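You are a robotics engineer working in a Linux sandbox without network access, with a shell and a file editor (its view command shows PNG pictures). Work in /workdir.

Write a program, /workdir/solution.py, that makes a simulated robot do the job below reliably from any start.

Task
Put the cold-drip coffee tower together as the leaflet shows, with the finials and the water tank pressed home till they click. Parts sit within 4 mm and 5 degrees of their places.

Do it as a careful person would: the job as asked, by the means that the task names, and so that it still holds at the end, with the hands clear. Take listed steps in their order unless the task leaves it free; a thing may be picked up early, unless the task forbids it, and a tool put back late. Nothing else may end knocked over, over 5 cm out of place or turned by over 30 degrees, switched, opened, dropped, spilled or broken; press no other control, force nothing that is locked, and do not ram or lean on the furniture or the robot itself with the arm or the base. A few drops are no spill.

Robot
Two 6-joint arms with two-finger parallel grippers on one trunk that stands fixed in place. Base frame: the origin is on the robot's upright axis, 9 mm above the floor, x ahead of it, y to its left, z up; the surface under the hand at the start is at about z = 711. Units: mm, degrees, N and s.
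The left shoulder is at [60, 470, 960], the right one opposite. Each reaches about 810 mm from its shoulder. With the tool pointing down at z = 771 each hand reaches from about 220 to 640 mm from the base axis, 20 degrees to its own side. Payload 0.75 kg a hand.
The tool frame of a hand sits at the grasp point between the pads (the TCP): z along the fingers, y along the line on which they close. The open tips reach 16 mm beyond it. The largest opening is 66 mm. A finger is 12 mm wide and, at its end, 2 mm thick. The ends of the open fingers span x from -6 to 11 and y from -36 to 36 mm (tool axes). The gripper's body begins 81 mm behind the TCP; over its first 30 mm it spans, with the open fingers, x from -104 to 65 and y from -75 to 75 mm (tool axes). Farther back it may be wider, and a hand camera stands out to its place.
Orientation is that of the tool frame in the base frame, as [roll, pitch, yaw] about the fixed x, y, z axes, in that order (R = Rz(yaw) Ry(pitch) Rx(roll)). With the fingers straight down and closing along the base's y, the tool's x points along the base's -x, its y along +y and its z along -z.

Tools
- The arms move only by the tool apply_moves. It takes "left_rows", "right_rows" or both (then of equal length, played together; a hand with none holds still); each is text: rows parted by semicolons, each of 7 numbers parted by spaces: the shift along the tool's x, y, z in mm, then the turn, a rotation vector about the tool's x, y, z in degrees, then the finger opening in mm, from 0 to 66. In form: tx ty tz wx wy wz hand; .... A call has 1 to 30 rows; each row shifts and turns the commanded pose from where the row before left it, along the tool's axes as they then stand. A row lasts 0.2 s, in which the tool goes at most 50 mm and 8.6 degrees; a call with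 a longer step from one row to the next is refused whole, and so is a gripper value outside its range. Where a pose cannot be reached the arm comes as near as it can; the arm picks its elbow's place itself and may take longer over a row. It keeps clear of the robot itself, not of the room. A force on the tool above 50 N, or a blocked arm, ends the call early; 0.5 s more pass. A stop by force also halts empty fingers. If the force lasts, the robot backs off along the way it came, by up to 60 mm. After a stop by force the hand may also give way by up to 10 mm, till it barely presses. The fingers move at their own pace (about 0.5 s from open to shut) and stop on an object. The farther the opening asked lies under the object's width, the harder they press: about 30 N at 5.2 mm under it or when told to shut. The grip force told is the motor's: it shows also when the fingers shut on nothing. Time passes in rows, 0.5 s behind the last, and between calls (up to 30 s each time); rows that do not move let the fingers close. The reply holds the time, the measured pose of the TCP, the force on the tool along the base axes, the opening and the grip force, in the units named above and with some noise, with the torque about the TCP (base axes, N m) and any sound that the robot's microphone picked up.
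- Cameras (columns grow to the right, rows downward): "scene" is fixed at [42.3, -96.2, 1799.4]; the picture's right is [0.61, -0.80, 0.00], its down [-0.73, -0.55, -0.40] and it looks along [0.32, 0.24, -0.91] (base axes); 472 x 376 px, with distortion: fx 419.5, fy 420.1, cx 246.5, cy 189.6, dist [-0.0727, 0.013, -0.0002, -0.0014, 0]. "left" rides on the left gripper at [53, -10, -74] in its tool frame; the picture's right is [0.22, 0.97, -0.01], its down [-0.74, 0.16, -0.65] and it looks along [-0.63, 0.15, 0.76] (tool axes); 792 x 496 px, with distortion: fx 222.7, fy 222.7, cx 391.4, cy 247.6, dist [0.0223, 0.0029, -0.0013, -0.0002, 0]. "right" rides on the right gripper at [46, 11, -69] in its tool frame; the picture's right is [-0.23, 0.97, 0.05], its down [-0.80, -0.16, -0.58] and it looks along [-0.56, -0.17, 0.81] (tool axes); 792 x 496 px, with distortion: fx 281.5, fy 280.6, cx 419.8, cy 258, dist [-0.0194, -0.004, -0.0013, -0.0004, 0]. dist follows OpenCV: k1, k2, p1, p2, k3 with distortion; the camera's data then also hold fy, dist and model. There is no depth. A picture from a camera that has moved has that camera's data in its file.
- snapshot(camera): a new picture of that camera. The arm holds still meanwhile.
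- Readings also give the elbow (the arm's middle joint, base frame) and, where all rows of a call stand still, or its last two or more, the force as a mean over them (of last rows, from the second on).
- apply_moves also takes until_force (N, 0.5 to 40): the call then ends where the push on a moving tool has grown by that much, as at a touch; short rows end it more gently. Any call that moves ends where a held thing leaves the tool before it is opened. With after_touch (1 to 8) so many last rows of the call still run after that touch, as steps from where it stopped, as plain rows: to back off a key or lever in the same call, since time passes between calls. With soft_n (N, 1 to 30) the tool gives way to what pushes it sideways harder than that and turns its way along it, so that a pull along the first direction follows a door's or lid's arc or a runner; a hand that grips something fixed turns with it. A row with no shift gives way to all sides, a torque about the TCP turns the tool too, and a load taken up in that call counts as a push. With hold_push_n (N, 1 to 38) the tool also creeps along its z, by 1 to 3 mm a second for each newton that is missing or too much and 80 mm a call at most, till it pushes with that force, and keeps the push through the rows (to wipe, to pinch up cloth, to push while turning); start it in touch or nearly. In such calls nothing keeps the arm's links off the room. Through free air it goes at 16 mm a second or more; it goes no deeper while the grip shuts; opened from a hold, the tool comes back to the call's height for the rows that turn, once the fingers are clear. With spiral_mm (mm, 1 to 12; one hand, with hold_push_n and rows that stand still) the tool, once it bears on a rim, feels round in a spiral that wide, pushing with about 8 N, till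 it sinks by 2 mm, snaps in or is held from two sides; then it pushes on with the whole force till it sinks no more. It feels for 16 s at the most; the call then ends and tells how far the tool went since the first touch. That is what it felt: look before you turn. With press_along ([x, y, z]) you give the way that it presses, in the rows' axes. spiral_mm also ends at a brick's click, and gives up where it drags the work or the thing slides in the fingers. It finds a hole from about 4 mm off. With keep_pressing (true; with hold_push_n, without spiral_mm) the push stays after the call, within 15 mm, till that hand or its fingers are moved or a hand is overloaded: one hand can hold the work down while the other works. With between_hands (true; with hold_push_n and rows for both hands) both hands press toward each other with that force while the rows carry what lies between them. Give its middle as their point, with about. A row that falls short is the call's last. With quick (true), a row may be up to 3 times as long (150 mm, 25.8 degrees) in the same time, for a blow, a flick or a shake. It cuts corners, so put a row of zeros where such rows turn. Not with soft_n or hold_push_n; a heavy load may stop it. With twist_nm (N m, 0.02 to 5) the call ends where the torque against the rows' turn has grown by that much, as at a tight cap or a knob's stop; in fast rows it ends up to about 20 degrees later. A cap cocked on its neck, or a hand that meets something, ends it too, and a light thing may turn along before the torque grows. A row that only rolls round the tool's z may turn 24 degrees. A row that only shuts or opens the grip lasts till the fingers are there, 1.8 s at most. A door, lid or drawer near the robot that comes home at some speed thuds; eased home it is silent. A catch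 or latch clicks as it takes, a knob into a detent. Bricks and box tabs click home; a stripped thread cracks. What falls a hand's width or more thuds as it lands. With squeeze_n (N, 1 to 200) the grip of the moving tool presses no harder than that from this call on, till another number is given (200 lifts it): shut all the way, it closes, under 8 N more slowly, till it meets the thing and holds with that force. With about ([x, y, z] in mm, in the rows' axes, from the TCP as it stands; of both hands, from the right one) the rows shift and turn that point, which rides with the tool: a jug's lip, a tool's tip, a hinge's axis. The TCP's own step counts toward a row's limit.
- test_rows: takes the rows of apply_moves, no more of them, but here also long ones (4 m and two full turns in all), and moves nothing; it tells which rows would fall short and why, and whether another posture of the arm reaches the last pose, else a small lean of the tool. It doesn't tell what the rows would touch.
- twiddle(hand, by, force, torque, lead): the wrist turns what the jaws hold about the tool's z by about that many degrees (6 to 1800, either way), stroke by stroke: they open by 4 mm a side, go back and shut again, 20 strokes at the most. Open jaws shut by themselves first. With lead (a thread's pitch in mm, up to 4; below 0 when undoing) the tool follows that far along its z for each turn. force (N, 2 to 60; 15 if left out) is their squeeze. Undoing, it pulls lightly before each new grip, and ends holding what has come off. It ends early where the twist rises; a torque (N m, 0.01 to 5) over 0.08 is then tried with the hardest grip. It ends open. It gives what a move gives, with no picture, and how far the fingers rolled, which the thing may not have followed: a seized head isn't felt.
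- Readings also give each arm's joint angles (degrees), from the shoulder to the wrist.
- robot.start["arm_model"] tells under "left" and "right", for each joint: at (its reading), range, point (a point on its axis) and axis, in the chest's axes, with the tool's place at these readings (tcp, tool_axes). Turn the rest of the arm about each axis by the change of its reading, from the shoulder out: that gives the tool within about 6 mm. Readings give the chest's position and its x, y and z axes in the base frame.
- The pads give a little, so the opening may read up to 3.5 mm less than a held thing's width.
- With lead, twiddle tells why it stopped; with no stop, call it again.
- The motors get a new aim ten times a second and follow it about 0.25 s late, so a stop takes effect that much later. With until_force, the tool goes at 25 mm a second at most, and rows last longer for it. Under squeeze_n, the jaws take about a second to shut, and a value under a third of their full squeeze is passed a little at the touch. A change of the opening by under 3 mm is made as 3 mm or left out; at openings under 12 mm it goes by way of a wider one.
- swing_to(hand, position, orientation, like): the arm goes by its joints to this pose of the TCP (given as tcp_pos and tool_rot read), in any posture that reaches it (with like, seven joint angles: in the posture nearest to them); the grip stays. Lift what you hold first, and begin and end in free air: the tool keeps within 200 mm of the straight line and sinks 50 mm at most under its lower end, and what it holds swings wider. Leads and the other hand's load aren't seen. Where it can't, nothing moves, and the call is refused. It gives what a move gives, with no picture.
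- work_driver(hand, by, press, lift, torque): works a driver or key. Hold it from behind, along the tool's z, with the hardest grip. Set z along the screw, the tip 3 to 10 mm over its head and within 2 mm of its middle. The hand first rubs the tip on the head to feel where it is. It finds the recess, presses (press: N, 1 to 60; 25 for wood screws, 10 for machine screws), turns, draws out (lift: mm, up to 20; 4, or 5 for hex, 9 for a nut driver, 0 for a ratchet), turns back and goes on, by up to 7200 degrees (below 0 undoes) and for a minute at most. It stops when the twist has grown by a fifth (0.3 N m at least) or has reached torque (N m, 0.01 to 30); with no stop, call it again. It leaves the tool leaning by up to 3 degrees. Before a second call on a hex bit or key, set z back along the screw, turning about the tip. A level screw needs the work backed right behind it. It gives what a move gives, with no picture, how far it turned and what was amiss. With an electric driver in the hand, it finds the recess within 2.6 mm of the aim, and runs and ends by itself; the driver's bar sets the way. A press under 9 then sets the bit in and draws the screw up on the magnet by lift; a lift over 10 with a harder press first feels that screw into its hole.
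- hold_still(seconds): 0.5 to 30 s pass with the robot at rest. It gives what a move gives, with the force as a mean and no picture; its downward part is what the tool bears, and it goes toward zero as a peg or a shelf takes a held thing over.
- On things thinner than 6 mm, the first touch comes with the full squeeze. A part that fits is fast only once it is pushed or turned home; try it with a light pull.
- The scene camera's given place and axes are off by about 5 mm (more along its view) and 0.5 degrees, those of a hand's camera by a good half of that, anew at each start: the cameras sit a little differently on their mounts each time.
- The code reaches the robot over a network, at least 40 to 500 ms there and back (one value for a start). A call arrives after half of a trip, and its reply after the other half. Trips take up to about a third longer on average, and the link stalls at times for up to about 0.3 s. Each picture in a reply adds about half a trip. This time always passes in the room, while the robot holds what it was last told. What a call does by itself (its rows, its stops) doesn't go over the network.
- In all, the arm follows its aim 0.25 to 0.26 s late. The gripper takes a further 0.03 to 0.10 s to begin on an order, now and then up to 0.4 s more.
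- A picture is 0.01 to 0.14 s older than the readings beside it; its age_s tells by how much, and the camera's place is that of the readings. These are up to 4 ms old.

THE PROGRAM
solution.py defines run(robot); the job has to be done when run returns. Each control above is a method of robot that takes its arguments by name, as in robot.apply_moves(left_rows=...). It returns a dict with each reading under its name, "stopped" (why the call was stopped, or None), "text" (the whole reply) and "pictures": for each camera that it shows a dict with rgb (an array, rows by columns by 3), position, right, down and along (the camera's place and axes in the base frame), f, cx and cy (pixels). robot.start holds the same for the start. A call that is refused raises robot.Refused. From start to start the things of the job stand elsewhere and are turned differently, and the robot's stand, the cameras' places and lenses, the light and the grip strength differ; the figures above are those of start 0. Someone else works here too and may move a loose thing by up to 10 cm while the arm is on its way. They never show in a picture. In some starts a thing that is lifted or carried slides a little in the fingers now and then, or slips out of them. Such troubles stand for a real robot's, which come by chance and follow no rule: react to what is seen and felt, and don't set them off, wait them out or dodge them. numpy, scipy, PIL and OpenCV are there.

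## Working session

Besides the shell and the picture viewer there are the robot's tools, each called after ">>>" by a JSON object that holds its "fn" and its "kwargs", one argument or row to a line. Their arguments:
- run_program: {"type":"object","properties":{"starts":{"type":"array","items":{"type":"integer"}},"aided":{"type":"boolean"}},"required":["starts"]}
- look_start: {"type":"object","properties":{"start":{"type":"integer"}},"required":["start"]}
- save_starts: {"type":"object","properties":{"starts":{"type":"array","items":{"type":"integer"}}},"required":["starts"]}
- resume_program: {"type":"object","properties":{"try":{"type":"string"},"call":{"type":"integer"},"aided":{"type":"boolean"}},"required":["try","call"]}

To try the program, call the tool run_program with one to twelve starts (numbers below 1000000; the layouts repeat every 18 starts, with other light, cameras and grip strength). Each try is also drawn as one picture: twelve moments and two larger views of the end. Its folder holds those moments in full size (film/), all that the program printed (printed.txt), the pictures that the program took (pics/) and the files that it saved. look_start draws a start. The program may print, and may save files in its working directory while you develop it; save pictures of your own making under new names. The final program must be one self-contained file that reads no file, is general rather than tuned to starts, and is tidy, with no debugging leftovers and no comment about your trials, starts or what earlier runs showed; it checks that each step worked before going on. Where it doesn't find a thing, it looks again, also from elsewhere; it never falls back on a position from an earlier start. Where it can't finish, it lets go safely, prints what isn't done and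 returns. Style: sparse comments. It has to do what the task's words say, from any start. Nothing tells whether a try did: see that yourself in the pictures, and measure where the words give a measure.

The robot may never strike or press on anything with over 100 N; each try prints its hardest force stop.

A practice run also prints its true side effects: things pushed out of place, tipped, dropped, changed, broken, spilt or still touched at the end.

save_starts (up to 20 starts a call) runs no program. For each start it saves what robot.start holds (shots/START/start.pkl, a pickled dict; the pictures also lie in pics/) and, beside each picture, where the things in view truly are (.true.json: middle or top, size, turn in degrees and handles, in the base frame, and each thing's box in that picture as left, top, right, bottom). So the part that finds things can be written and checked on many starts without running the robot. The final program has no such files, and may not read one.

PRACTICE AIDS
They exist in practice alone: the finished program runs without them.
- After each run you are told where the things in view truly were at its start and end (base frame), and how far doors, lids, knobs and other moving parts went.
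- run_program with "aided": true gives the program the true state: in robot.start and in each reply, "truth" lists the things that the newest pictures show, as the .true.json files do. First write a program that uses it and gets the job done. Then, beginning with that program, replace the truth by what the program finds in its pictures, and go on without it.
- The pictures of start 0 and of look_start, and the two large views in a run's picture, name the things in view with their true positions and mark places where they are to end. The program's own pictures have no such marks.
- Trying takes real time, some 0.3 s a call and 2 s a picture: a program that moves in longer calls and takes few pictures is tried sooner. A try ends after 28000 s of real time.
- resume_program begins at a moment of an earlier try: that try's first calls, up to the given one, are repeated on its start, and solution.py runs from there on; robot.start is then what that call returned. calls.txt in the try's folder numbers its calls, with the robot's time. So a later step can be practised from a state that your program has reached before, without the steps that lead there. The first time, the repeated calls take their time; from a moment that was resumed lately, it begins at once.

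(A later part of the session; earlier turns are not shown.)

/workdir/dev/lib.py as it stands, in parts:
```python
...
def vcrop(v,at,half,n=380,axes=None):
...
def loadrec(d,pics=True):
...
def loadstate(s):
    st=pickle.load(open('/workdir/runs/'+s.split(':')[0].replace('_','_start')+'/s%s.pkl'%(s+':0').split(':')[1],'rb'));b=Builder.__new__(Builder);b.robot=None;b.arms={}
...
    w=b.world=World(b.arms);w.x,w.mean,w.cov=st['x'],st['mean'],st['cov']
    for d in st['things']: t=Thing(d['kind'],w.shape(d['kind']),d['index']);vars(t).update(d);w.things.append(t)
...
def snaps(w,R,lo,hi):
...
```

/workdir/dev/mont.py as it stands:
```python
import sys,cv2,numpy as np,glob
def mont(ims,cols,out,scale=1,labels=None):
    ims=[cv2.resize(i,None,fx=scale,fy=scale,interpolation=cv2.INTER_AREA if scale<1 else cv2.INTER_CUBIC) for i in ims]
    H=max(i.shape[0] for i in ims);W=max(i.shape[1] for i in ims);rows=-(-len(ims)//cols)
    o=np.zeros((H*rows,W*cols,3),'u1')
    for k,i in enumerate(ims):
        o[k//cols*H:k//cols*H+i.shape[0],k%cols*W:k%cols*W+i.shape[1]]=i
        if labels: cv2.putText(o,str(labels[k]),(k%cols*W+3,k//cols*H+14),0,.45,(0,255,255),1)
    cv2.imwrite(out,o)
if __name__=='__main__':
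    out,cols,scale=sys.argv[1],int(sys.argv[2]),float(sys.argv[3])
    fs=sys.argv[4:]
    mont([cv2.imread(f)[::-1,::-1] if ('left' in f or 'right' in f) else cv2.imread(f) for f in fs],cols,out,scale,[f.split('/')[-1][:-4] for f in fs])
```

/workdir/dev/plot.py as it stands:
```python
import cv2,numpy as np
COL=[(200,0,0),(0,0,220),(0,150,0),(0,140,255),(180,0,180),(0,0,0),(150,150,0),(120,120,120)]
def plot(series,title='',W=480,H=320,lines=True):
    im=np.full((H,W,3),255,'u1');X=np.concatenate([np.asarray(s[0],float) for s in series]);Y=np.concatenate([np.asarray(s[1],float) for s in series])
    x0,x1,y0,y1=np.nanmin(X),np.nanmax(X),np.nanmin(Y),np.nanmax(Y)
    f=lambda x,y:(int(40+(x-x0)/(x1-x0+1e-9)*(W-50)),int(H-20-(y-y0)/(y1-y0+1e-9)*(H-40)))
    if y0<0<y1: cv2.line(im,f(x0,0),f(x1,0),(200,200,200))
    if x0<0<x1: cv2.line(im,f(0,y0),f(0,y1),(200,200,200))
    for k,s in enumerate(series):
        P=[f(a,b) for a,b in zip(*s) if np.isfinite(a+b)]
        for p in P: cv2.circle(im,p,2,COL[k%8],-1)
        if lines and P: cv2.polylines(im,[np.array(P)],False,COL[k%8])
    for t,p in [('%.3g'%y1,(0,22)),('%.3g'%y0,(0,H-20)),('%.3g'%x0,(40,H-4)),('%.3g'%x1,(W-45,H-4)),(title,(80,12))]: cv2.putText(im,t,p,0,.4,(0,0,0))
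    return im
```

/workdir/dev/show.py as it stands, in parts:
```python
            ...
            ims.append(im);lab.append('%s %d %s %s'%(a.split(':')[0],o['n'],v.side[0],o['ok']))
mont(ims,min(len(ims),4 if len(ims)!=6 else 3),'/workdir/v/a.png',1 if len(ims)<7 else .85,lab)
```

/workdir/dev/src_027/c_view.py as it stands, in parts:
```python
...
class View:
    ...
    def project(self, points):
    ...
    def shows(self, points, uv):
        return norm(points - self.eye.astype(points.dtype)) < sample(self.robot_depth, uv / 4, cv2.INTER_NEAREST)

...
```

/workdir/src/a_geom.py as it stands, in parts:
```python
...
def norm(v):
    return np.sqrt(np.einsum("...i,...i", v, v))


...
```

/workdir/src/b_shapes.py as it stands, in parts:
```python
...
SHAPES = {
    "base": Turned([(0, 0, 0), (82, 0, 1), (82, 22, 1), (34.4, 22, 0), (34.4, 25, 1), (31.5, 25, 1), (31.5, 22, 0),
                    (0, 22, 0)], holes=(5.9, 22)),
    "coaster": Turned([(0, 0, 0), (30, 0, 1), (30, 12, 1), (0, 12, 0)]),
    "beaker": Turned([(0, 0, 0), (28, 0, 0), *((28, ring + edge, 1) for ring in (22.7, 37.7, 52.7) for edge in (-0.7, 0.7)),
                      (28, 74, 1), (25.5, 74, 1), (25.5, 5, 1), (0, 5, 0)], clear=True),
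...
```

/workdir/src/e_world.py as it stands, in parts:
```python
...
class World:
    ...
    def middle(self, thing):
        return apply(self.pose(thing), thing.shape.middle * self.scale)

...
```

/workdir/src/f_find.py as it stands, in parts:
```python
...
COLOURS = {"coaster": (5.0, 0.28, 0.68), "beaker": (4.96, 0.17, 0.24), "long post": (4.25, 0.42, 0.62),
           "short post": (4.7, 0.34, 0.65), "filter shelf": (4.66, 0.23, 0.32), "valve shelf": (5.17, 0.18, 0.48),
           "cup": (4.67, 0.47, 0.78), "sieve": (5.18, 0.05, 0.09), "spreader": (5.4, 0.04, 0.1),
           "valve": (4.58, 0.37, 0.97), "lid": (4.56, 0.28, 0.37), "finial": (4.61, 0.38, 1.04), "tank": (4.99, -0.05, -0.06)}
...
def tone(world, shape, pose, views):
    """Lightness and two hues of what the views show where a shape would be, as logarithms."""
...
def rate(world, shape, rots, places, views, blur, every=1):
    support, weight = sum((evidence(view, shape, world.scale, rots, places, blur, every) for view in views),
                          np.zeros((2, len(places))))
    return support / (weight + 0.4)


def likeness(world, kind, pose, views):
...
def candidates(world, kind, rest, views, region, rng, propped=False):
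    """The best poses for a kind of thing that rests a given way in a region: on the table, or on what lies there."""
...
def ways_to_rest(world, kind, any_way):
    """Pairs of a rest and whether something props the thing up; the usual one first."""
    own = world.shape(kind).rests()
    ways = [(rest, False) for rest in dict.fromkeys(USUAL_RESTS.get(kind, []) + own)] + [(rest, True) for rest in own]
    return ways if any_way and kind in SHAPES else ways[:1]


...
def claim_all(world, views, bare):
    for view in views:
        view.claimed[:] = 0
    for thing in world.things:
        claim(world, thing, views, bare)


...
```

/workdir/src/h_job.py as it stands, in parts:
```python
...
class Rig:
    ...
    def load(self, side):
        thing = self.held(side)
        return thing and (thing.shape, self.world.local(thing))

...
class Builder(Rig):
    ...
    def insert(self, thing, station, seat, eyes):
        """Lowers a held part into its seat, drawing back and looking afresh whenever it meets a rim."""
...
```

```bash
cd /workdir && cat dev/lib.py && cat dev/e2.py && ls dev && ls -d runs/*/rec.pkl | wc -l && du -sh runs && df -h /workdir | tail -1
```

```text
import sys,glob,pickle,json,time,collections
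sys.path.insert(0,'/workdir/dev')
for _f in sorted(glob.glob('/workdir/src/*.py')): exec(compile(open(_f).read(),_f,'exec'))
from mont import mont
from plot import plot
np.set_printoptions(precision=2,suppress=True,linewidth=200)
NAME={'tower base':'base','cork coaster':'coaster','coffee beaker':'beaker','long tower post':'long post','short tower post':'short post','filter shelf':'filter shelf','valve shelf':'valve shelf','grounds cup':'cup','steel sieve':'sieve','drip spreader':'spreader','drip valve':'valve','tank lid':'lid','brass finial':'finial','water tank':'tank'}
SC=dict(zip([0,1,2,3,4,5,6,7,8,9,10,11,13,14,15,16,17],np.array([1.034, 0.968, 0.979, 0.983, 0.982, 1.041, 1.034, 1.011, 0.964, 0.914, 0.934, 0.923, 1.032, 0.998, 0.929, 1.043, 0.918])*170/164))
def vcrop(v,at,half,n=380,axes=None):
    at=np.array(at,float);z=unit(at-v.pose[:3,3]);x=unit(np.cross(z,UP));y=np.cross(z,x)
    if axes is not None: x,y=axes
    g=np.linspace(-half,half,n);uv=v.project(at+g[None,:,None]*x+g[:,None,None]*y).astype('f4')
    im=cv2.remap(np.ascontiguousarray(v.rgb[...,::-1]),uv,None,cv2.INTER_CUBIC)
    e=v.pose[:3,3].copy();nn=np.cross(x,y)
    def to(P):
        d=P-e;Q=e+d*(((at-e)@nn)/(d@nn))[:,None]-at;return (np.c_[Q@x,Q@y]/half+1)*(n-1)/2
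    return im,to
def dots(im,uv,col,r=1):
    for p in uv:
        if np.abs(p).max()<1e4: cv2.circle(im,(int(p[0]*16),int(p[1]*16)),int(r*16),col,-1,cv2.LINE_AA,4)
def loadrec(d,pics=True):
    out=[]
    with open(d+'/rec.pkl','rb') as f:
        while 1:
            try: n,k,r=pickle.load(f)
            except Exception: return out
            if pics:
                for p in r['pictures'].values(): p['rgb']=cv2.imdecode(p['rgb'],1)
            out.append((n,k,r))
def loadworld(d,upto=None):
    R=loadrec(d)
    class Ro: start=R[0][2]
    w=World({h:Arm(Ro,h) for h in HANDS});V=[]
    for n,k,r in R[:upto]:
        if 'left_force' in r:
            for a in w.arms.values(): a.read(r)
        elif k.get('camera') in HANDS: V.append(w.view(k['camera'],r['pictures'][k['camera']]))
    return w,V,R[0][2].get('truth')
def truepose(t,sc):
    n=NAME[t['name']];T=frame(rot_z(t['yaw']*DEG),t['centre'])@frame(None,[0,-15.5*sc*('shelf' in n),-SHAPES[n].height*sc/2]);return n,T
def draw(w,v,things=None,z=1):
    o=Outline(w,v,things or w.things,3);im=cv2.resize(v.rgb[...,::-1],None,fx=z,fy=z,interpolation=cv2.INTER_CUBIC);dots(im,(o.uv+.5)*z-.5,(0,255,0),.7);return im[::-1,::-1].copy()
def loadobs(d):
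    out=[]
    with open(d+'/obs.pkl','rb') as f:
        while 1:
            try: out.append(pickle.load(f))
            except Exception: return out
def rebuild(R,o):
    class Ro: start={**R[0][2],'pictures':{h:dict(right=[1,0,0],down=[0,1,0],along=[0,0,1],position=[0,0,0]) for h in HANDS}}
    w=World({h:Arm(Ro,h) for h in HANDS})
    for h in HANDS: w.arms[h].mount=o['mounts'][h]
    w.x=o['x'].copy();w.mean=w.x.copy();w.cov=np.eye(len(w.x))*1e-8
    for k,i,a,h,b in o['things']:
        t=Thing(k,w.shape(k),i);t.anchor,t.hand,t.built=a,h,b;w.things.append(t)
    V=[]
    for side,n,pose,post,slack in o['views']:
        r=next(R[j][2] for j in range(n,-1,-1) if 'left_force' in R[j][2])
        for a in w.arms.values(): a.read(r)
        p=dict(R[n][2]['pictures'][side]);p['rgb']=cv2.imdecode(p['rgb'],1);v=w.view(side,p);v.slack=slack;w.aim(v);V.append(v)
    return w,V,[w.things[i] for i in o['wanted']]
def loadstate(s):
    st=pickle.load(open('/workdir/runs/'+s.split(':')[0].replace('_','_start')+'/s%s.pkl'%(s+':0').split(':')[1],'rb'));b=Builder.__new__(Builder);b.robot=None;b.arms={}
    for h,d in st['arms'].items(): a=b.arms[h]=Arm.__new__(Arm);a.clicks=0;vars(a).update(d)
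    w=b.world=World(b.arms);w.x,w.mean,w.cov=st['x'],st['mean'],st['cov']
    for d in st['things']: t=Thing(d['kind'],w.shape(d['kind']),d['index']);vars(t).update(d);w.things.append(t)
    b.rng=np.random.default_rng(1);b.base=w.things[0];b.region=st['region'];b.mat=st['mat'];b.sweeps=0;return b
def at(s):
    """at('026_37:954') -> builder with the world of that observation, its views, the wanted thing, the record"""
    d,n=s.split(':');D='/workdir/runs/'+d.replace('_','_start');R=loadrec(D,False);o=min(loadobs(D)[::-1],key=lambda o:abs(o['n']-int(n)))
    w,V,W=rebuild(R,o);S=[(pickle.load(open(f,'rb'))['n'],f) for f in glob.glob(D+'/s*.pkl')];b=loadstate(d+':'+max(e for e in S if e[0]<=o['n'] or e==min(S))[1].split('/s')[-1][:-4])
    m=len(b.world.x);w.cov=np.eye(len(w.x))*1e-6;w.cov[:m,:m]=b.world.cov
    for t in w.things:
        t.lean=arccos(w.pose(t)[2,2])
    b.world,b.arms,b.base=w,w.arms,w.all('base')[0];return b,V,W[0],R
def snaps(w,R,lo,hi):
    V=[]
    for n in range(lo,hi+1):
        if R[n][0]=='snapshot':
            r=next(R[j][2] for j in range(n,-1,-1) if 'left_force' in R[j][2]);side=R[n][1]['camera']
            for a in w.arms.values(): a.read(r)
            p=dict(R[n][2]['pictures'][side]);p['rgb']=cv2.imdecode(p['rgb'],1);V.append(w.view(side,p));V[-1].n=n
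    return V

import traceback,glob
np.set_printoptions(precision=1,suppress=True,linewidth=200)
_L=None;_T=[0]
def log(*a):
    _T[0]=_R.last.get('time_s',_T[0]);print('%d/%d'%(_R.n,_T[0]),*a,file=_L,flush=True)
def save(b,i):
    r=b.robot;b.robot=None
    for a in b.arms.values(): a.robot=None
    sh=[t.shape for t in b.world.things]
    st=dict(x=b.world.x,mean=b.world.mean,cov=b.world.cov,things=[{k:v for k,v in vars(t).items() if k not in('shape','grasp','seat','failed')}|{'seat':t.seat and t.built and (b.world.things.index(t.seat.host),*t.seat[1:])} for t in b.world.things],arms={h:dict(vars(a)) for h,a in b.arms.items()},region=b.region,mat=b.mat,n=r.n,i=i)
    pickle.dump(st,open('s%d.pkl'%i,'wb'));b.robot=r;log('saved',i)
    for a in b.arms.values(): a.robot=r
def load(robot,f):
    st=pickle.load(open(f,'rb'));b=Builder.__new__(Builder);b.robot=robot;b.arms={}
    for h,d in st['arms'].items(): a=b.arms[h]=Arm.__new__(Arm);a.clicks=0;vars(a).update(d);a.robot=robot
    w=b.world=World(b.arms);w.x,w.mean,w.cov=st['x'],st['mean'],st['cov']
    for d in st['things']: t=Thing(d['kind'],w.shape(d['kind']),d['index']);vars(t).update(d);w.things.append(t)
    for t in w.things: t.seat=t.seat and Seat(w.things[t.seat[0]],*t.seat[1:])
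    b.rng=np.random.default_rng(1);b.base=w.things[0];b.region=st['region'];b.mat=st['mat'];b.sweeps=0;return b,st['i']
_obs=Rig.observe
def _observe(self,views,thing,tower=()):
    w=self.world;prior=(w.mean.copy(),w.cov.copy());ok=None
    try: ok=_obs(self,views,thing,tower);return ok
    finally:
        _dump(self,views,thing,ok,tower,prior)
_exa=Rig.examine
def _examine(self,thing,views):
    ok=_exa(self,thing,views);_dump(self,views,thing,ok,(),None);return ok
Rig.examine=_examine
def _dump(self,views,thing,ok,tower,prior):
        w=self.world
        for v in views: w.aim(v)
        pickle.dump(dict(n=_R.n,ok=ok,views=[(v.side,v.n,v.pose,v.postures,v.slack) for v in views],x=w.x.copy(),things=[(t.kind,t.index,t.anchor,t.hand,t.built) for t in w.things],wanted=[w.things.index(thing)],tower=len(tower),prior=prior,mounts={h:a.mount for h,a in self.arms.items()}),_O);_O.flush()
Rig.observe=_observe
_look=Rig.look
def _lk(self,side):
    v=_look(self,side);v.n=_R.n;return v
Rig.look=_lk
_adv=Builder.advance;_S={'i':-1}
def _advance(self,kind):
    i=len(self.tower())-1
    if i!=_S['i']: _S['i']=i;save(self,i)
    _adv(self,kind)
Builder.advance=_advance
def run(robot):
    global _L,_R,_O
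    cv2.setNumThreads(1)
    _R=robot=Rec(robot);_L=open('log.txt','w');_O=open('obs.pkl','wb')
    try:
        if robot.start.get('time_s',1)>0: b,first=load(robot,open('/workdir/dev/resume.txt').read().strip())
        else: b=Builder(robot);b.survey()
        b.build()
    except Trouble as t: log('TROUBLE',t);print(_S['i'],t)
    except Exception: log(traceback.format_exc());print(_S['i'],'crash');return
    b.finish();import resource
    print(b.undone()[:2],'cpu %d mem %d'%(time.process_time(),resource.getrusage(0).ru_maxrss/1e3))
ba0.pkl
ba0.py
ba1.py
ba14.pkl
ba16.pkl
ba3.pkl
ba7.pkl
ba9.pkl
build.py
dims.py
drop.py
e1.py
e2.py
e3.py
e4.py
ed.py
ev.py
final_030.py
fit0.pkl
fit14.pkl
fit16.pkl
fit3.pkl
fit7.pkl
fit9.pkl
h1.pkl
h2.pkl
h2.py
hough.py
kin.pkl
kin.py
kin2.py
kin3.py
kin4.py
lagd.py
lib.py
map.py
mkw.py
mont.py
moves.pkl
near.py
ortho.py
plot.py
prof.py
rec.py
resume.txt
show.py
src_021
src_026
src_027
stiff.py
t.py
t2.py
t3.py
t4.py
t5.py
t6.py
tampx.py
tp.py
tq.py
tr.py
trk.py
troute.py
views0.pkl
views14.pkl
views16.pkl
views3.pkl
views7.pkl
views9.pkl
weak.py
x_base.py
74
17G	runs
/dev/vda        252G   19G   63G  24% /
```

```bash
cd /workdir && cat src/e_world.py && sed -n 1,200p src/c_view.py
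```

```text
# ---------------------------------------------------------------- what is where

SCALE, TABLE = 0, 1
ARM_STATES = {"left": np.arange(2, 19), "right": np.arange(19, 36)}
# Joint offsets, shift and tilt of the arm's foot, shift and turn of its camera.
ARM_DOUBT = np.r_[np.radians([0.8, 0.5, 0.5, 2.5, 1.3, 2.7]), 4, 3, 1.5, [0.3 * DEG] * 2, 3, 3, 3, [0.2 * DEG] * 3]
VIEW_DOUBT = np.r_[[0.2] * 3, [0.07 * DEG] * 3]


def doubt(shift, rise, tilt, spin):
    return np.array([shift, shift, rise, tilt * DEG, tilt * DEG, spin * DEG])


class Thing:
    """A part or fixture. Its states are small motions from its anchor, which rides with the hand that holds it."""

    def __init__(self, kind, shape, index):
        self.kind, self.shape, self.index = kind, shape, index
        self.anchor, self.lean, self.failed = np.eye(4), 0.0, []
        self.hand = self.grasp = self.seat = self.felt_at = None
        self.built = self.vouched = False


class Outline:
    """The edge points that a view should show, and how they move with the world's states."""

    def __init__(self, world, view, things, spacing=4):
        world.aim(view)
        self.view = view
        poses = {thing: world.pose(thing, view.postures) for thing in world.things}
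        parts = [self.trace(thing, poses[thing], world.scale, spacing) for thing in things]
        points, tangents, curve = (np.concatenate(column) for column in zip(*parts))
        owner = np.repeat(np.arange(len(things)), [len(part[0]) for part in parts])
        uv = view.project(points)
        normals = view.normals(points, tangents, uv)
        seen = np.flatnonzero(~world.hidden(points, view.eye, poses))
        # Where the edges of two things run together, neither can claim what the picture shows.
        pairs = seen[cKDTree(np.c_[uv, 8 * normals * normals[:, :1]][seen]).query_pairs(2.8, output_type="ndarray")]
        seen = np.setdiff1d(seen, pairs[owner[pairs[:, 0]] != owner[pairs[:, 1]]])
        points, self.uv, self.normals, self.owner = points[seen], uv[seen], normals[seen], owner[seen]
        slope = (view.project(points[:, None] + 0.05 * np.eye(3)) - self.uv[:, None]).transpose(0, 2, 1) / 0.05
        wrench = np.dstack([slope, np.cross(points[:, None], slope)])
        camera = world.camera_motion(view)
        self.motion = np.zeros((len(points), 2, len(world.x) + 6))
        for i in np.unique(self.owner):
            rows, thing = self.owner == i, things[i]
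            self.motion[rows, :, :-6] = wrench[rows] @ (world.thing_motion(thing, view.postures) - camera)
            self.motion[rows, :, SCALE] = (slope[rows] * (points[rows] - poses[thing][:3, 3])[:, None]).sum(2) / world.scale
            if thing.hand != view.side:
                self.motion[rows, :, -6:] = -wrench[rows] @ lever(-view.eye)
        _, group, count = np.unique(self.owner * 100 + curve[seen], return_inverse=True, return_counts=True)
        self.pixels = norm((slope * self.normals[..., None]).sum(1))
        rough = np.array([thing.shape.rough for thing in things])[self.owner]
        self.weight = 1 / ((0.4 ** 2 + (rough * self.pixels) ** 2) * (1 + count[group] / 12))

    def trace(self, thing, pose, scale, spacing):
        points, tangents, curve = thing.shape.edges(unapply(pose, self.view.eye) / scale)
        points = apply(pose, points * scale)
        uv = self.view.project(points)
        length = np.cumsum(np.r_[0, spacing, np.minimum(norm(np.diff(uv, axis=0)), spacing)])
        keep = (np.diff(length // spacing) > 0) & self.view.shows(points, uv)
        return points[keep], tangents[keep] @ pose[:3, :3].T, curve[keep]

    def measure(self, reach):
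        self.offsets, self.strengths = self.view.crossings(self.uv, self.normals, reach)
        rows = (self.motion * self.normals[..., None]).sum(1)
        self.columns = np.flatnonzero(rows[:, :-6].any(0))
        self.rows, self.motion = np.c_[rows[:, self.columns], rows[:, -6:]], None

    def match(self, step, gate):
        """Each point's distance to its likeliest edge, and how much to trust it."""
        miss = self.offsets - (self.rows @ step)[:, None]
        best = (np.minimum(self.strengths, 10) ** 0.7 * np.exp(-0.5 * (miss / gate) ** 2)).argmax(1)[:, None]
        miss, strength = (np.take_along_axis(a, best, 1)[:, 0] for a in (miss, self.strengths))
        return miss, strength ** 2 / (strength ** 2 + 9) / (1 + (1.3 * miss / gate) ** 2) ** 2


class World:
    """One Gaussian belief over the kit's scale, the table, the arms' errors and every thing's pose."""

    def __init__(self, arms):
        self.arms, self.things, self.shunned, self.doubted = arms, [], [], []
        self.mean = np.r_[1.01, 719, np.zeros(34)]
        self.cov = np.diag(np.r_[0.05, 8, ARM_DOUBT, ARM_DOUBT] ** 2)
        self.x, self.posterior = self.mean.copy(), self.cov

    @property
    def scale(self):
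        return self.x[SCALE]

    @property
    def table(self):
        return self.x[TABLE]

    def all(self, kind):
        return [thing for thing in self.things if thing.kind == kind]

    def postures(self):
        return {side: arm.q for side, arm in self.arms.items()}

    def shape(self, kind):
        return SHAPES.get(kind) or board(*np.divide(FIXTURES[kind], self.scale if kind == "leaflet" else 1))

    def add(self, kind):
        self.things.append(Thing(kind, self.shape(kind), len(self.x) + np.arange(6)))
        self.mean, self.x, self.cov = (np.pad(a, (0, 6)) for a in (self.mean, self.x, self.cov))
        return self.things[-1]

    def put(self, thing, pose, sigmas, hand=None, on=None):
        """Forgets where a thing was. It now is about at pose: in a hand, on another thing or on the table."""
        thing.anchor, thing.hand = pose, hand
        tie = np.zeros((6, len(self.x)))
        if on:
            arm = pose[:3, 3] - self.pose(on)[:3, 3]
            tie[:, on.index], tie[:3, SCALE] = lever(arm), arm / self.scale
        elif not hand:
            tie[2, [SCALE, TABLE]] = (pose[2, 3] - self.table) / self.scale, 1
        i, shared = thing.index, tie @ self.cov
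        self.x[i], self.mean[i] = 0, tie @ (self.mean - self.x)
        self.cov[i], self.cov[:, i] = shared, shared.T
        self.cov[np.ix_(i, i)] = shared @ tie.T + np.diag(sigmas ** 2)

    def carry(self, things, motion):
        for thing in things:
            thing.anchor = motion @ self.local(thing)
            self.x[thing.index] = self.mean[thing.index] = 0

    def loosen(self, index, sigmas):
        self.cov[index, index] += np.square(sigmas)

    def jolt(self, things, sigmas, about=None):
        """Allows for things having moved as one, turning about a point or else the first one's foot."""
        about = self.local(things[0])[:3, 3] if about is None else about
        motion = np.zeros((len(self.x), 6))
        for thing in things:
            motion[thing.index] = lever(self.local(thing)[:3, 3] - about) * sigmas
        self.cov = self.cov + motion @ motion.T

    def commit(self):
        self.mean, self.cov = self.x.copy(), self.posterior

    def revert(self):
        self.x = self.mean.copy()

    def footing(self, side):
        errors = self.x[ARM_STATES[side]]
        return frame(turn([*errors[9:11], 0]), SHOULDER[side] + errors[6:9]) @ frame(None, -SHOULDER[side])

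    def tool(self, side, q=None):
        q = self.arms[side].q if q is None else q
        return self.footing(side) @ chain(side, q + self.x[ARM_STATES[side][:6]])[0]

    def joints(self, side, pose, near=np.zeros(6)):
        return joints(side, inverse(self.footing(side)) @ pose, near) - self.x[ARM_STATES[side][:6]]

    def mount(self, side):
        return nudged(self.arms[side].mount, self.x[ARM_STATES[side][11:]])

    def local(self, thing):
        return nudged(thing.anchor, self.x[thing.index])

    def pose(self, thing, postures=None):
        if thing.hand:
            return self.tool(thing.hand, (postures or self.postures())[thing.hand]) @ self.local(thing)
        return self.local(thing)

    def cloud(self, thing):
        return apply(self.pose(thing), thing.shape.cloud * self.scale)

    def middle(self, thing):
        return apply(self.pose(thing), thing.shape.middle * self.scale)

    def aim(self, view):
        view.pose = nudged(self.tool(view.side, view.postures[view.side]) @ self.mount(view.side), view.slack)

    def tool_motion(self, side, q):
        """The tool's twist about the base origin for a unit change of each state."""
        out, i = np.zeros((6, len(self.x))), ARM_STATES[side]
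        _, points, axes = chain(side, q + self.x[i[:6]])
        out[:, i[:6]] = np.vstack([np.cross(points, axes).T, axes.T])
        out[:, i[6:11]] = lever(-SHOULDER[side])[:, :5]
        return out

    def rider_motion(self, side, q, local, index):
        tool, out = self.tool(side, q), self.tool_motion(side, q)
        out[:, index] = lever(-apply(tool, local[:3, 3])) @ np.kron(np.eye(2), tool[:3, :3])
        return out

    def camera_motion(self, view):
        side = view.side
        return self.rider_motion(side, view.postures[side], self.mount(side), ARM_STATES[side][11:])

    def thing_motion(self, thing, postures):
        if thing.hand:
            return self.rider_motion(thing.hand, postures[thing.hand], self.local(thing), thing.index)
        out = np.zeros((6, len(self.x)))
        out[:, thing.index] = lever(-self.local(thing)[:3, 3])
        return out

    def hidden(self, points, eye, poses):
        out, rays = np.zeros(len(points), bool), unit(points - eye)
        for thing, pose in poses.items():
            shape = thing.shape
            middle = apply(pose, shape.middle * self.scale) - eye
            near = ~out & ((rays @ middle).clip(0) ** 2 >= middle @ middle - (shape.extent * self.scale) ** 2)
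            if near.any() and not shape.clear:
                out[near] = shape.hides(unapply(pose, points[near]) / self.scale, unapply(pose, eye) / self.scale)
        return out

    def view(self, side, picture):
        arm, postures = self.arms[side], self.postures()
        postures[side] = arm.joints_at(camera_pose(picture) @ inverse(arm.mount))
        view = View(side, picture, postures)
        self.aim(view)
        rays = view.rays(4)
        margin = 2 + np.sqrt(np.diag(self.cov)[ARM_STATES[side][11:14]].mean())
        depth = PLATE.depth(view.eye, rays, 4)
        for hand, q in postures.items():
            solids = hand_solids(self.tool(hand, q), self.arms[hand].width)
            for solid, pose in solids[:2 * len(FINGER)] if hand == side else solids + link_solids(hand, q):
                depth = np.minimum(depth, solid.depth(unapply(pose, view.eye), rays @ pose[:3, :3], margin))
        view.robot_depth = np.pad(depth[2:-2, 2:-2], 2).astype(np.float32)
        return view

    def support(self, views, things, blur):
        """For each thing, the sum of edge support along its outline, and how many points of that are seen from near."""
        total = np.zeros((2, len(things)))
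        for view in views:
            outline = Outline(self, view, things)
            near = outline.pixels > 0.6
            for row, values in zip(total, (view.support(outline.uv, outline.normals, blur) * near, near)):
                row += np.bincount(outline.owner, values, len(things))
        return total

    def search(self, views, things, cov, rng):
        """Moves the states, within their doubt, to where the things' outlines lie on edges."""
        outlines = [o for o in (Outline(self, view, things, 6) for view in views) if len(o.uv)]
        if not outlines:
            return
        root = np.linalg.cholesky(cov)
        spread = [o.motion[..., :-6] @ root for o in outlines]
        count = sum(len(s) for s in spread)
        _, size, ways = np.linalg.svd(np.vstack(spread).reshape(2 * count, -1), full_matrices=False)
        size, ways = size[:7] / np.sqrt(count) + 1e-6, ways[:7]
        best = np.zeros((1, len(ways)))
        for blur, scatter, tries in ((5, np.inf, 3000), (3, 4, 1000), (3, 2, 600), (1.5, 1.2, 600), (1.5, 0.6, 300)):
            if blur > max(1.5, size[0]):
                continue
            step = 1.3 if len(best) == 1 else np.minimum(0.8, scatter / size)
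            guesses = np.vstack([best, np.resize(best, (tries, len(ways))) + rng.normal(size=(tries, len(ways))) * step])
            score = sum(o.view.support(o.uv + np.tensordot(guesses, s @ ways.T, (1, 2)), o.normals, blur).sum(1)
                        for o, s in zip(outlines, spread)) / count - 0.003 * (guesses ** 2).sum(1)
            best = guesses[np.argsort(-score)[:20]]
        self.x = self.x + root @ (best[0] @ ways)

    def fit(self, views, things, gates=(2.5, 1.5, 1.0)):
        """Fits all states to the edges. Tells for each thing how much of its outline matched, of how many points."""
        n = len(self.x)
        prior = block_diag(np.linalg.inv(self.cov), *[np.diag(VIEW_DOUBT ** -2)] * len(views))
        for gate in gates:
            outlines = []
            for k, view in enumerate(views):
                outline = Outline(self, view, things)
                if len(outline.uv):
                    outline.measure(2 * gate + 1)
                    outlines.append((outline, np.r_[outline.columns, n + 6 * k + np.arange(6)]))
            so_far = np.concatenate([self.x - self.mean] + [view.slack for view in views])
            step = np.zeros(len(so_far))
            for _ in range(5):
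                info, pull = prior.copy(), -prior @ (so_far + step)
                matched, count = np.zeros((2, len(things)))
                for outline, i in outlines:
                    miss, trust = outline.match(step[i], gate)
                    weighted = outline.rows.T * trust * outline.weight
                    info[np.ix_(i, i)] += weighted @ outline.rows
                    pull[i] += weighted @ miss
                    matched += np.bincount(outline.owner, trust, len(things))
                    count += np.bincount(outline.owner, None, len(things))
                step += np.linalg.solve(info, pull)
            self.x = self.x + step[:n]
            for view, change in zip(views, step[n:].reshape(-1, 6)):
                view.slack = view.slack + change
                self.aim(view)
        cov = np.linalg.inv(info)[:n, :n]
        self.posterior = (cov + cov.T) / 2
        return {thing: (m / max(c, 1), c) for thing, m, c in zip(things, matched, count)}


# ---------------------------------------------------------------- pictures

TONES = np.array([[0.58, 0.58, 0.58], [1.0, -1.0, 0], [0.58, 0.58, -1.16]], np.float32)


def camera_pose(picture):
    u, _, v = np.linalg.svd(np.array([picture["right"], picture["down"], picture["along"]]).T)
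    return frame(u @ v, picture["position"])


def sample(image, uv, method=cv2.INTER_LINEAR):
    flat = uv.reshape(-1, 2).astype(np.float32)
    flat = np.vstack([flat, np.zeros((-len(flat) % 1024 or 1024, 2), np.float32)]).reshape(-1, 1024, 2)
    out = cv2.remap(image, flat, None, method, borderMode=cv2.BORDER_REPLICATE).reshape(-1, *image.shape[2:])
    return out[:uv.size // 2].reshape(uv.shape[:-1] + image.shape[2:])


class View:
    """One picture from a hand camera, its lens and its edges."""

    def __init__(self, side, picture, postures):
        self.side, self.postures = side, postures
        self.pose = camera_pose(picture)
        self.slack = np.zeros(6)
        self.rgb = np.ascontiguousarray(picture["rgb"], np.uint8)
        self.size = np.array(self.rgb.shape[1::-1])
        self.focal = np.array([picture["f"], picture.get("fy", picture["f"])])
        self.centre = np.array([picture["cx"], picture["cy"]])
        self.dist = np.array(picture.get("dist", np.zeros(5)), float)
        self.lens = np.r_[self.focal, self.centre, self.dist, 1.3 * norm(self.size / 2 / self.focal) ** 2].tolist()
        self.robot_depth = None
        self.claimed = np.zeros(self.rgb.shape[:2], np.uint8)
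        self.noise, thin = self.thin_edges()
        self.fields = {0: thin}

    @property
    def eye(self):
        return self.pose[:3, 3]

    def project(self, points):
        back = inverse(self.pose).astype(points.dtype)
        x, y, z = back[:3, :3] @ points.reshape(-1, 3).T + back[:3, 3:]
        z = np.maximum(z, 1e-3)
        x, y = (x / z).clip(-2.6, 2.6), (y / z).clip(-1.8, 1.8)
        fx, fy, cx, cy, k1, k2, p1, p2, k3, rim = self.lens
        r2 = x * x + y * y
        limited = np.minimum(r2, rim)
        k = 1 + limited * (k1 + limited * (k2 + limited * k3)) + 2 * (p1 * y + p2 * x)
        return np.stack([(x * k + p2 * r2) * fx + cx, (y * k + p1 * r2) * fy + cy], -1).reshape(*points.shape[:-1], 2)

    def rays(self, step):
        grid = np.dstack(np.meshgrid(*(np.arange(0.0, n + step, step) for n in self.size)))
        flat = cv2.undistortPoints(((grid - self.centre) / self.focal).reshape(-1, 1, 2), np.eye(3), self.dist)
        return unit(np.dstack([flat.reshape(grid.shape), np.ones(grid.shape[:2])])) @ self.pose[:3, :3].T

    def shows(self, points, uv):
        return norm(points - self.eye.astype(points.dtype)) < sample(self.robot_depth, uv / 4, cv2.INTER_NEAREST)

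    def unclaimed(self, uv):
        return sample(self.claimed, uv, cv2.INTER_NEAREST) == 0

    def busy(self):
        """At a quarter of the picture's size, where there are clear edges that nothing has claimed."""
        strong = cv2.inRange(self.fields[0], (78, 78), (178, 178)) == self.claimed
        return cv2.dilate(strong.astype(np.uint8), np.ones((5, 5), np.uint8))[::4, ::4].astype(np.float32)

    def normals(self, points, tangents, uv):
        along = unit(self.project(points + 0.2 * tangents) - uv)
        return np.stack([along[..., 1], -along[..., 0]], -1)

    def thin_edges(self):
        """The picture's grain, and its edges as (cos, sin) of twice their normal's angle."""
        image = cv2.GaussianBlur(cv2.transform(16 * np.sqrt(self.rgb + np.float32(12)), TONES), (0, 0), 0.7)
        gx, gy = (cv2.Scharr(image, -1, *d, scale=1 / 32) for d in ((1, 0), (0, 1)))
        xx, yy, xy = (cv2.transform(a * b, np.ones((1, 3))) for a, b in ((gx, gx), (gy, gy), (gx, gy)))
        lit = image[..., 0] >= np.median(image[::4, ::4, 0])
        noise = max(0.6, np.sqrt(np.percentile((xx + yy)[lit][::7], 35)))
        field = cv2.GaussianBlur(np.dstack([xx - yy, 2 * xy]), (0, 0), 0.6) / np.float32(noise ** 2)
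        power, angle = cv2.cartToPolar(field[..., 0], field[..., 1])
        grid = np.dstack(np.meshgrid(*(np.arange(n, dtype=np.float32) for n in self.size)))
        step = np.dstack([np.cos(angle / 2), np.sin(angle / 2)])
        ridge = (power >= sample(power, grid + step)) & (power >= sample(power, grid - step))
        return noise, (128.5 + 127 * field * (ridge / (power + 12))[..., None]).astype(np.uint8)

    def support(self, uv, normals, blur):
        """From -1 to 1: how well edges within about blur pixels agree with these normals."""
        if blur not in self.fields:
            field = cv2.GaussianBlur(self.fields[0] - np.float32(128), (0, 0), blur) * (2.5 * blur)
            size = cv2.magnitude(field[..., 0], field[..., 1]) / 127
            self.fields[blur] = (128.5 + field / np.maximum(1, size)[..., None]).astype(np.uint8)
        field = (sample(self.fields[blur], uv) - np.float32(128)) / 127
        nx, ny = normals[..., 0], normals[..., 1]
        return field[..., 0] * (nx * nx - ny * ny) + field[..., 1] * 2 * nx * ny

    def crossings(self, uv, normals, reach, keep=4):
        """Offsets and strengths of the edges that cross each normal."""
        offsets = np.arange(-reach - 1.25, reach + 1.3, 0.5)
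        tangents = normals[:, ::-1] * [1, -1]
        at = (uv[:, None, None] + offsets[:, None, None] * normals[:, None, None]
              + np.array([-1.8, -0.6, 0.6, 1.8])[:, None] * tangents[:, None, None])
        strip = sample(cv2.GaussianBlur(self.rgb.astype(np.float32), (0, 0), 0.6), at) @ TONES.T
        profile = strip.mean(2)
        across = norm(profile[:, 3:] - profile[:, :-3]) / 1.5
        along = norm(strip[:, 2:-3, 3] - strip[:, 2:-3, 0]) / 3.6
        gain = 8 / np.sqrt(profile[:, 2:-3, 0] / 1.74 + 12) / self.noise
        a, b, c = across[:, :-2], across[:, 1:-1], across[:, 2:]
        strength = b * gain
        strength *= (b > a) & (b >= c) & (strength > 1.6) & (along * gain < 0.35 * strength + 0.7)
        place = offsets[2:-3] + 0.25 + 0.25 * (a - c) / np.minimum(a - 2 * b + c, -1e-6) * (strength > 0)
        best = np.argsort(-np.minimum(strength, 6) / (2 + np.abs(place)), axis=1)[:, :keep]
        return np.take_along_axis(place, best, 1), np.take_along_axis(strength, best, 1)
```

```bash
cd /workdir && export OMP_NUM_THREADS=1 OPENBLAS_NUM_THREADS=1 && cat > dev/tc.py <<'E'
from lib import *
def surv(d):
    R=loadrec('/workdir/runs/'+d.replace('_','_start'),False);b=loadstate(d+':0');w=b.world
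    n=pickle.load(open('/workdir/runs/'+d.replace('_','_start')+'/s0.pkl','rb'))['n']
    V=snaps(w,R,1,min(n,78));return b,V,R
if __name__=='__main__':
    b,V,R=surv(sys.argv[1]);w=b.world;ims=[]
    for t in w.things:
        if t.kind in sys.argv[2:]:
            m=w.middle(t);print(t.kind,m)
            for k in sys.argv[2:]:
                reg=m[:2,None]+np.array([-15,15]);w.things.remove(t);claim_all(w,V,0)
                P=candidates(w,k,ways_to_rest(w,k,False)[0][0],V,reg,b.rng);w.things.insert(1,t)
                p=P[0];print('   as',k,'like %.2f edges %.2f'%(likeness(w,k,p,V),rate(w,SHAPES[k],p[None,:3,:3],p[None,:3,3],V,1.5)[0]),tone(w,SHAPES[k],p,V),COLOURS[k])
            vs=sorted([v for v in V if v.shows(m[None],v.project(m[None]))[0]],key=lambda v:norm(v.eye-m)/v.focal[0])[:4]
            ims+=[vcrop(v,m,60,300)[0] for v in vs]
    cv2.imwrite('/workdir/v/a.png',mont(ims[:8],4))
E
cat dev/mont.py; python3 dev/tc.py 031_74 coaster lid
```

```text
import sys,cv2,numpy as np,glob
def mont(ims,cols,out,scale=1,labels=None):
    ims=[cv2.resize(i,None,fx=scale,fy=scale,interpolation=cv2.INTER_AREA if scale<1 else cv2.INTER_CUBIC) for i in ims]
    H=max(i.shape[0] for i in ims);W=max(i.shape[1] for i in ims);rows=-(-len(ims)//cols)
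    o=np.zeros((H*rows,W*cols,3),'u1')
    for k,i in enumerate(ims):
        o[k//cols*H:k//cols*H+i.shape[0],k%cols*W:k%cols*W+i.shape[1]]=i
        if labels: cv2.putText(o,str(labels[k]),(k%cols*W+3,k//cols*H+14),0,.45,(0,255,255),1)
    cv2.imwrite(out,o)
if __name__=='__main__':
    out,cols,scale=sys.argv[1],int(sys.argv[2]),float(sys.argv[3])
    fs=sys.argv[4:]
    mont([cv2.imread(f)[::-1,::-1] if ('left' in f or 'right' in f) else cv2.imread(f) for f in fs],cols,out,scale,[f.split('/')[-1][:-4] for f in fs])
lid [ 360.33 -455.35  738.74]
   as coaster like 0.44 edges 0.71 [4.39 0.28 0.56] (5.0, 0.28, 0.68)
   as lid like 0.46 edges 0.52 [4.41 0.28 0.56] (4.56, 0.28, 0.37)
coaster [ 547.85 -516.94  729.07]
   as coaster like 0.23 edges 0.65 [3.96 0.24 0.27] (5.0, 0.28, 0.68)
   as lid like 0.36 edges 0.59 [3.95 0.24 0.27] (4.56, 0.28, 0.37)Traceback (most recent call last):
  File "/workdir/dev/tc.py", line 17, in <module>
    cv2.imwrite('/workdir/v/a.png',mont(ims[:8],4))
                                   ~~~~^^^^^^^^^^^
TypeError: mont() missing 1 required positional argument: 'out'
```

```bash
cd /workdir && export OMP_NUM_THREADS=1 OPENBLAS_NUM_THREADS=1 && sed -i "s#cv2.imwrite('/workdir/v/a.png',mont(ims\[:8\],4))#mont(ims[:8],4,'/workdir/v/a.png')#" dev/tc.py && python3 dev/tc.py 031_74 coaster lid >/dev/null; ls runs/*/s0.pkl | sed 's#runs/##;s#/s0.pkl##;s#_start#_#' | tr '\n' ' '; sed -n '/^SHAPES/,/^FIXTURES/p' src/b_shapes.py; grep -n "def section" -A14 src/b_shapes.py
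```

```text
009_1 009_11 009_3 009_8 016_0 016_1 016_2 016_8 016_9 017_1 017_2 017_8 021_18 021_21 021_22 021_23 021_24 021_25 021_28 026_37 026_38 026_40 026_44 026_47 026_49 026_50 027_37 027_39 027_42 027_44 027_45 027_50 027_51 027_52 028_53 028_54 028_55 028_56 028_57 028_58 028_59 028_60 031_70 031_71 031_72 031_74 031_76 031_78 031_83 SHAPES = {
    "base": Turned([(0, 0, 0), (82, 0, 1), (82, 22, 1), (34.4, 22, 0), (34.4, 25, 1), (31.5, 25, 1), (31.5, 22, 0),
                    (0, 22, 0)], holes=(5.9, 22)),
    "coaster": Turned([(0, 0, 0), (30, 0, 1), (30, 12, 1), (0, 12, 0)]),
    "beaker": Turned([(0, 0, 0), (28, 0, 0), *((28, ring + edge, 1) for ring in (22.7, 37.7, 52.7) for edge in (-0.7, 0.7)),
                      (28, 74, 1), (25.5, 74, 1), (25.5, 5, 1), (0, 5, 0)], clear=True),
    "long post": Turned([(0, 0, 0), (5.2, 0, 1), (5.2, 15.3, 0), (10, 15.3, 1), (10, 120.3, 1), (4, 120.3, 1),
                         (4, 149.5, 0), (1.5, 153, 1), (0, 153, 0)]),
    "filter shelf": shelf(21.5),
    "cup": Turned([(0, 0, 0), (20.3, 0, 1), (20.3, 18, 0), (27, 18, 1), (27, 66, 1), (24, 66, 1), (24, 21.5, 0),
                   (0, 21.5, 0)], clear=True),
    "sieve": Turned([(0, 0, 0), (22.4, 0, 1), (22.4, 2, 1), (3, 2, 0), (3, 31.5, 0), (6.5, 31.5, 1), (6.5, 41.5, 1),
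                     (5, 43.5, 1), (0, 43.5, 0)]),
    "spreader": Turned([(0, 0, 0), (30, 0, 1), (30, 16.8, 1), (27.5, 16.8, 1), (27.5, 9, 0), (0, 9, 0)]),
    "short post": Turned([(0, 0, 0), (4.5, 0, 1), (10, 0, 1), (10, 87.5, 1), (4, 87.5, 1), (4, 106.5, 0),
                          (1.5, 110, 1), (0, 110, 0)]),
    "valve shelf": shelf(12.3),
    "finial": Turned([(0, 0, 0), (4.7, 0, 1), (9, 0, 1), (9, 15, 0), (7.2, 17.7, 1), (0, 17.7, 0)]),
    "valve": Turned([(0, 0, 0), (2, 0, 1), (4, 7, 0), (4, 16, 0), (11.3, 17, 1), (11.3, 26, 0), (16.8, 26, 1),
                     (16.8, 35.6, 1), (16.8, 41.5, 1), (16.8, 48, 1), (9.6, 48, 1), (9, 34, 0), (0, 34, 0)]),
    "tank": Turned([(0, 0, 0), (8.5, 0, 1), (8.5, 14, 0), (14.5, 14, 0), (28.5, 28, 0), (28.5, 87, 0), (26, 87, 1),
                    (26, 28, 1), (6.5, 14, 1), (6.5, 0.1, 0), (0, 0.1, 0)], clear=True, lined=True),
    "lid": Turned([(0, 0, 0), (24, 0, 0), (24, 5, 0), (30, 5, 1), (30, 10, 1), (4.7, 10, 0), (4.7, 16, 0), (8, 16, 1),
                   (8, 25.3, 1), (5.8, 28, 1), (0, 28, 0)]),
}
FIXTURES = {"long rack": (151.5, 40.3, 23.5), "short rack": (151.5, 40, 9), "stand": (130.5, 46, 32), "leaflet": (300, 420, 2)}
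49:    def section(self, low, high):
50-        """The same solid, sketched only between two heights."""
51-        part = copy.copy(self)
52-        part.sketches, part.middle, part.half = None, UP * (low + high) / 2, (high - low) / 2
53-        part.cloud = self.cloud[np.abs(self.cloud[:, 2] - part.middle[2]) <= part.half]
54-        return part
55-
56-    def edges(self, eye):
57-        curves = list(self.curves)
58-        for (r0, z0), (r1, z1) in self.walls + self.linings:
59-            cosine = (r0 + (r1 - r0) * (eye[2] - z0) / (z1 - z0)) / (np.hypot(*eye[:2]) + 1e-6)
60-            for sign in (-1, 1):
61-                if abs(cosine) < 0.97:
62-                    out = rot_z(bearing(eye) + sign * np.arccos(cosine))[:, 0]
63-                    curves.append(segment(out * r0 + z0 * UP, out * r1 + z1 * UP, 1.5))
```

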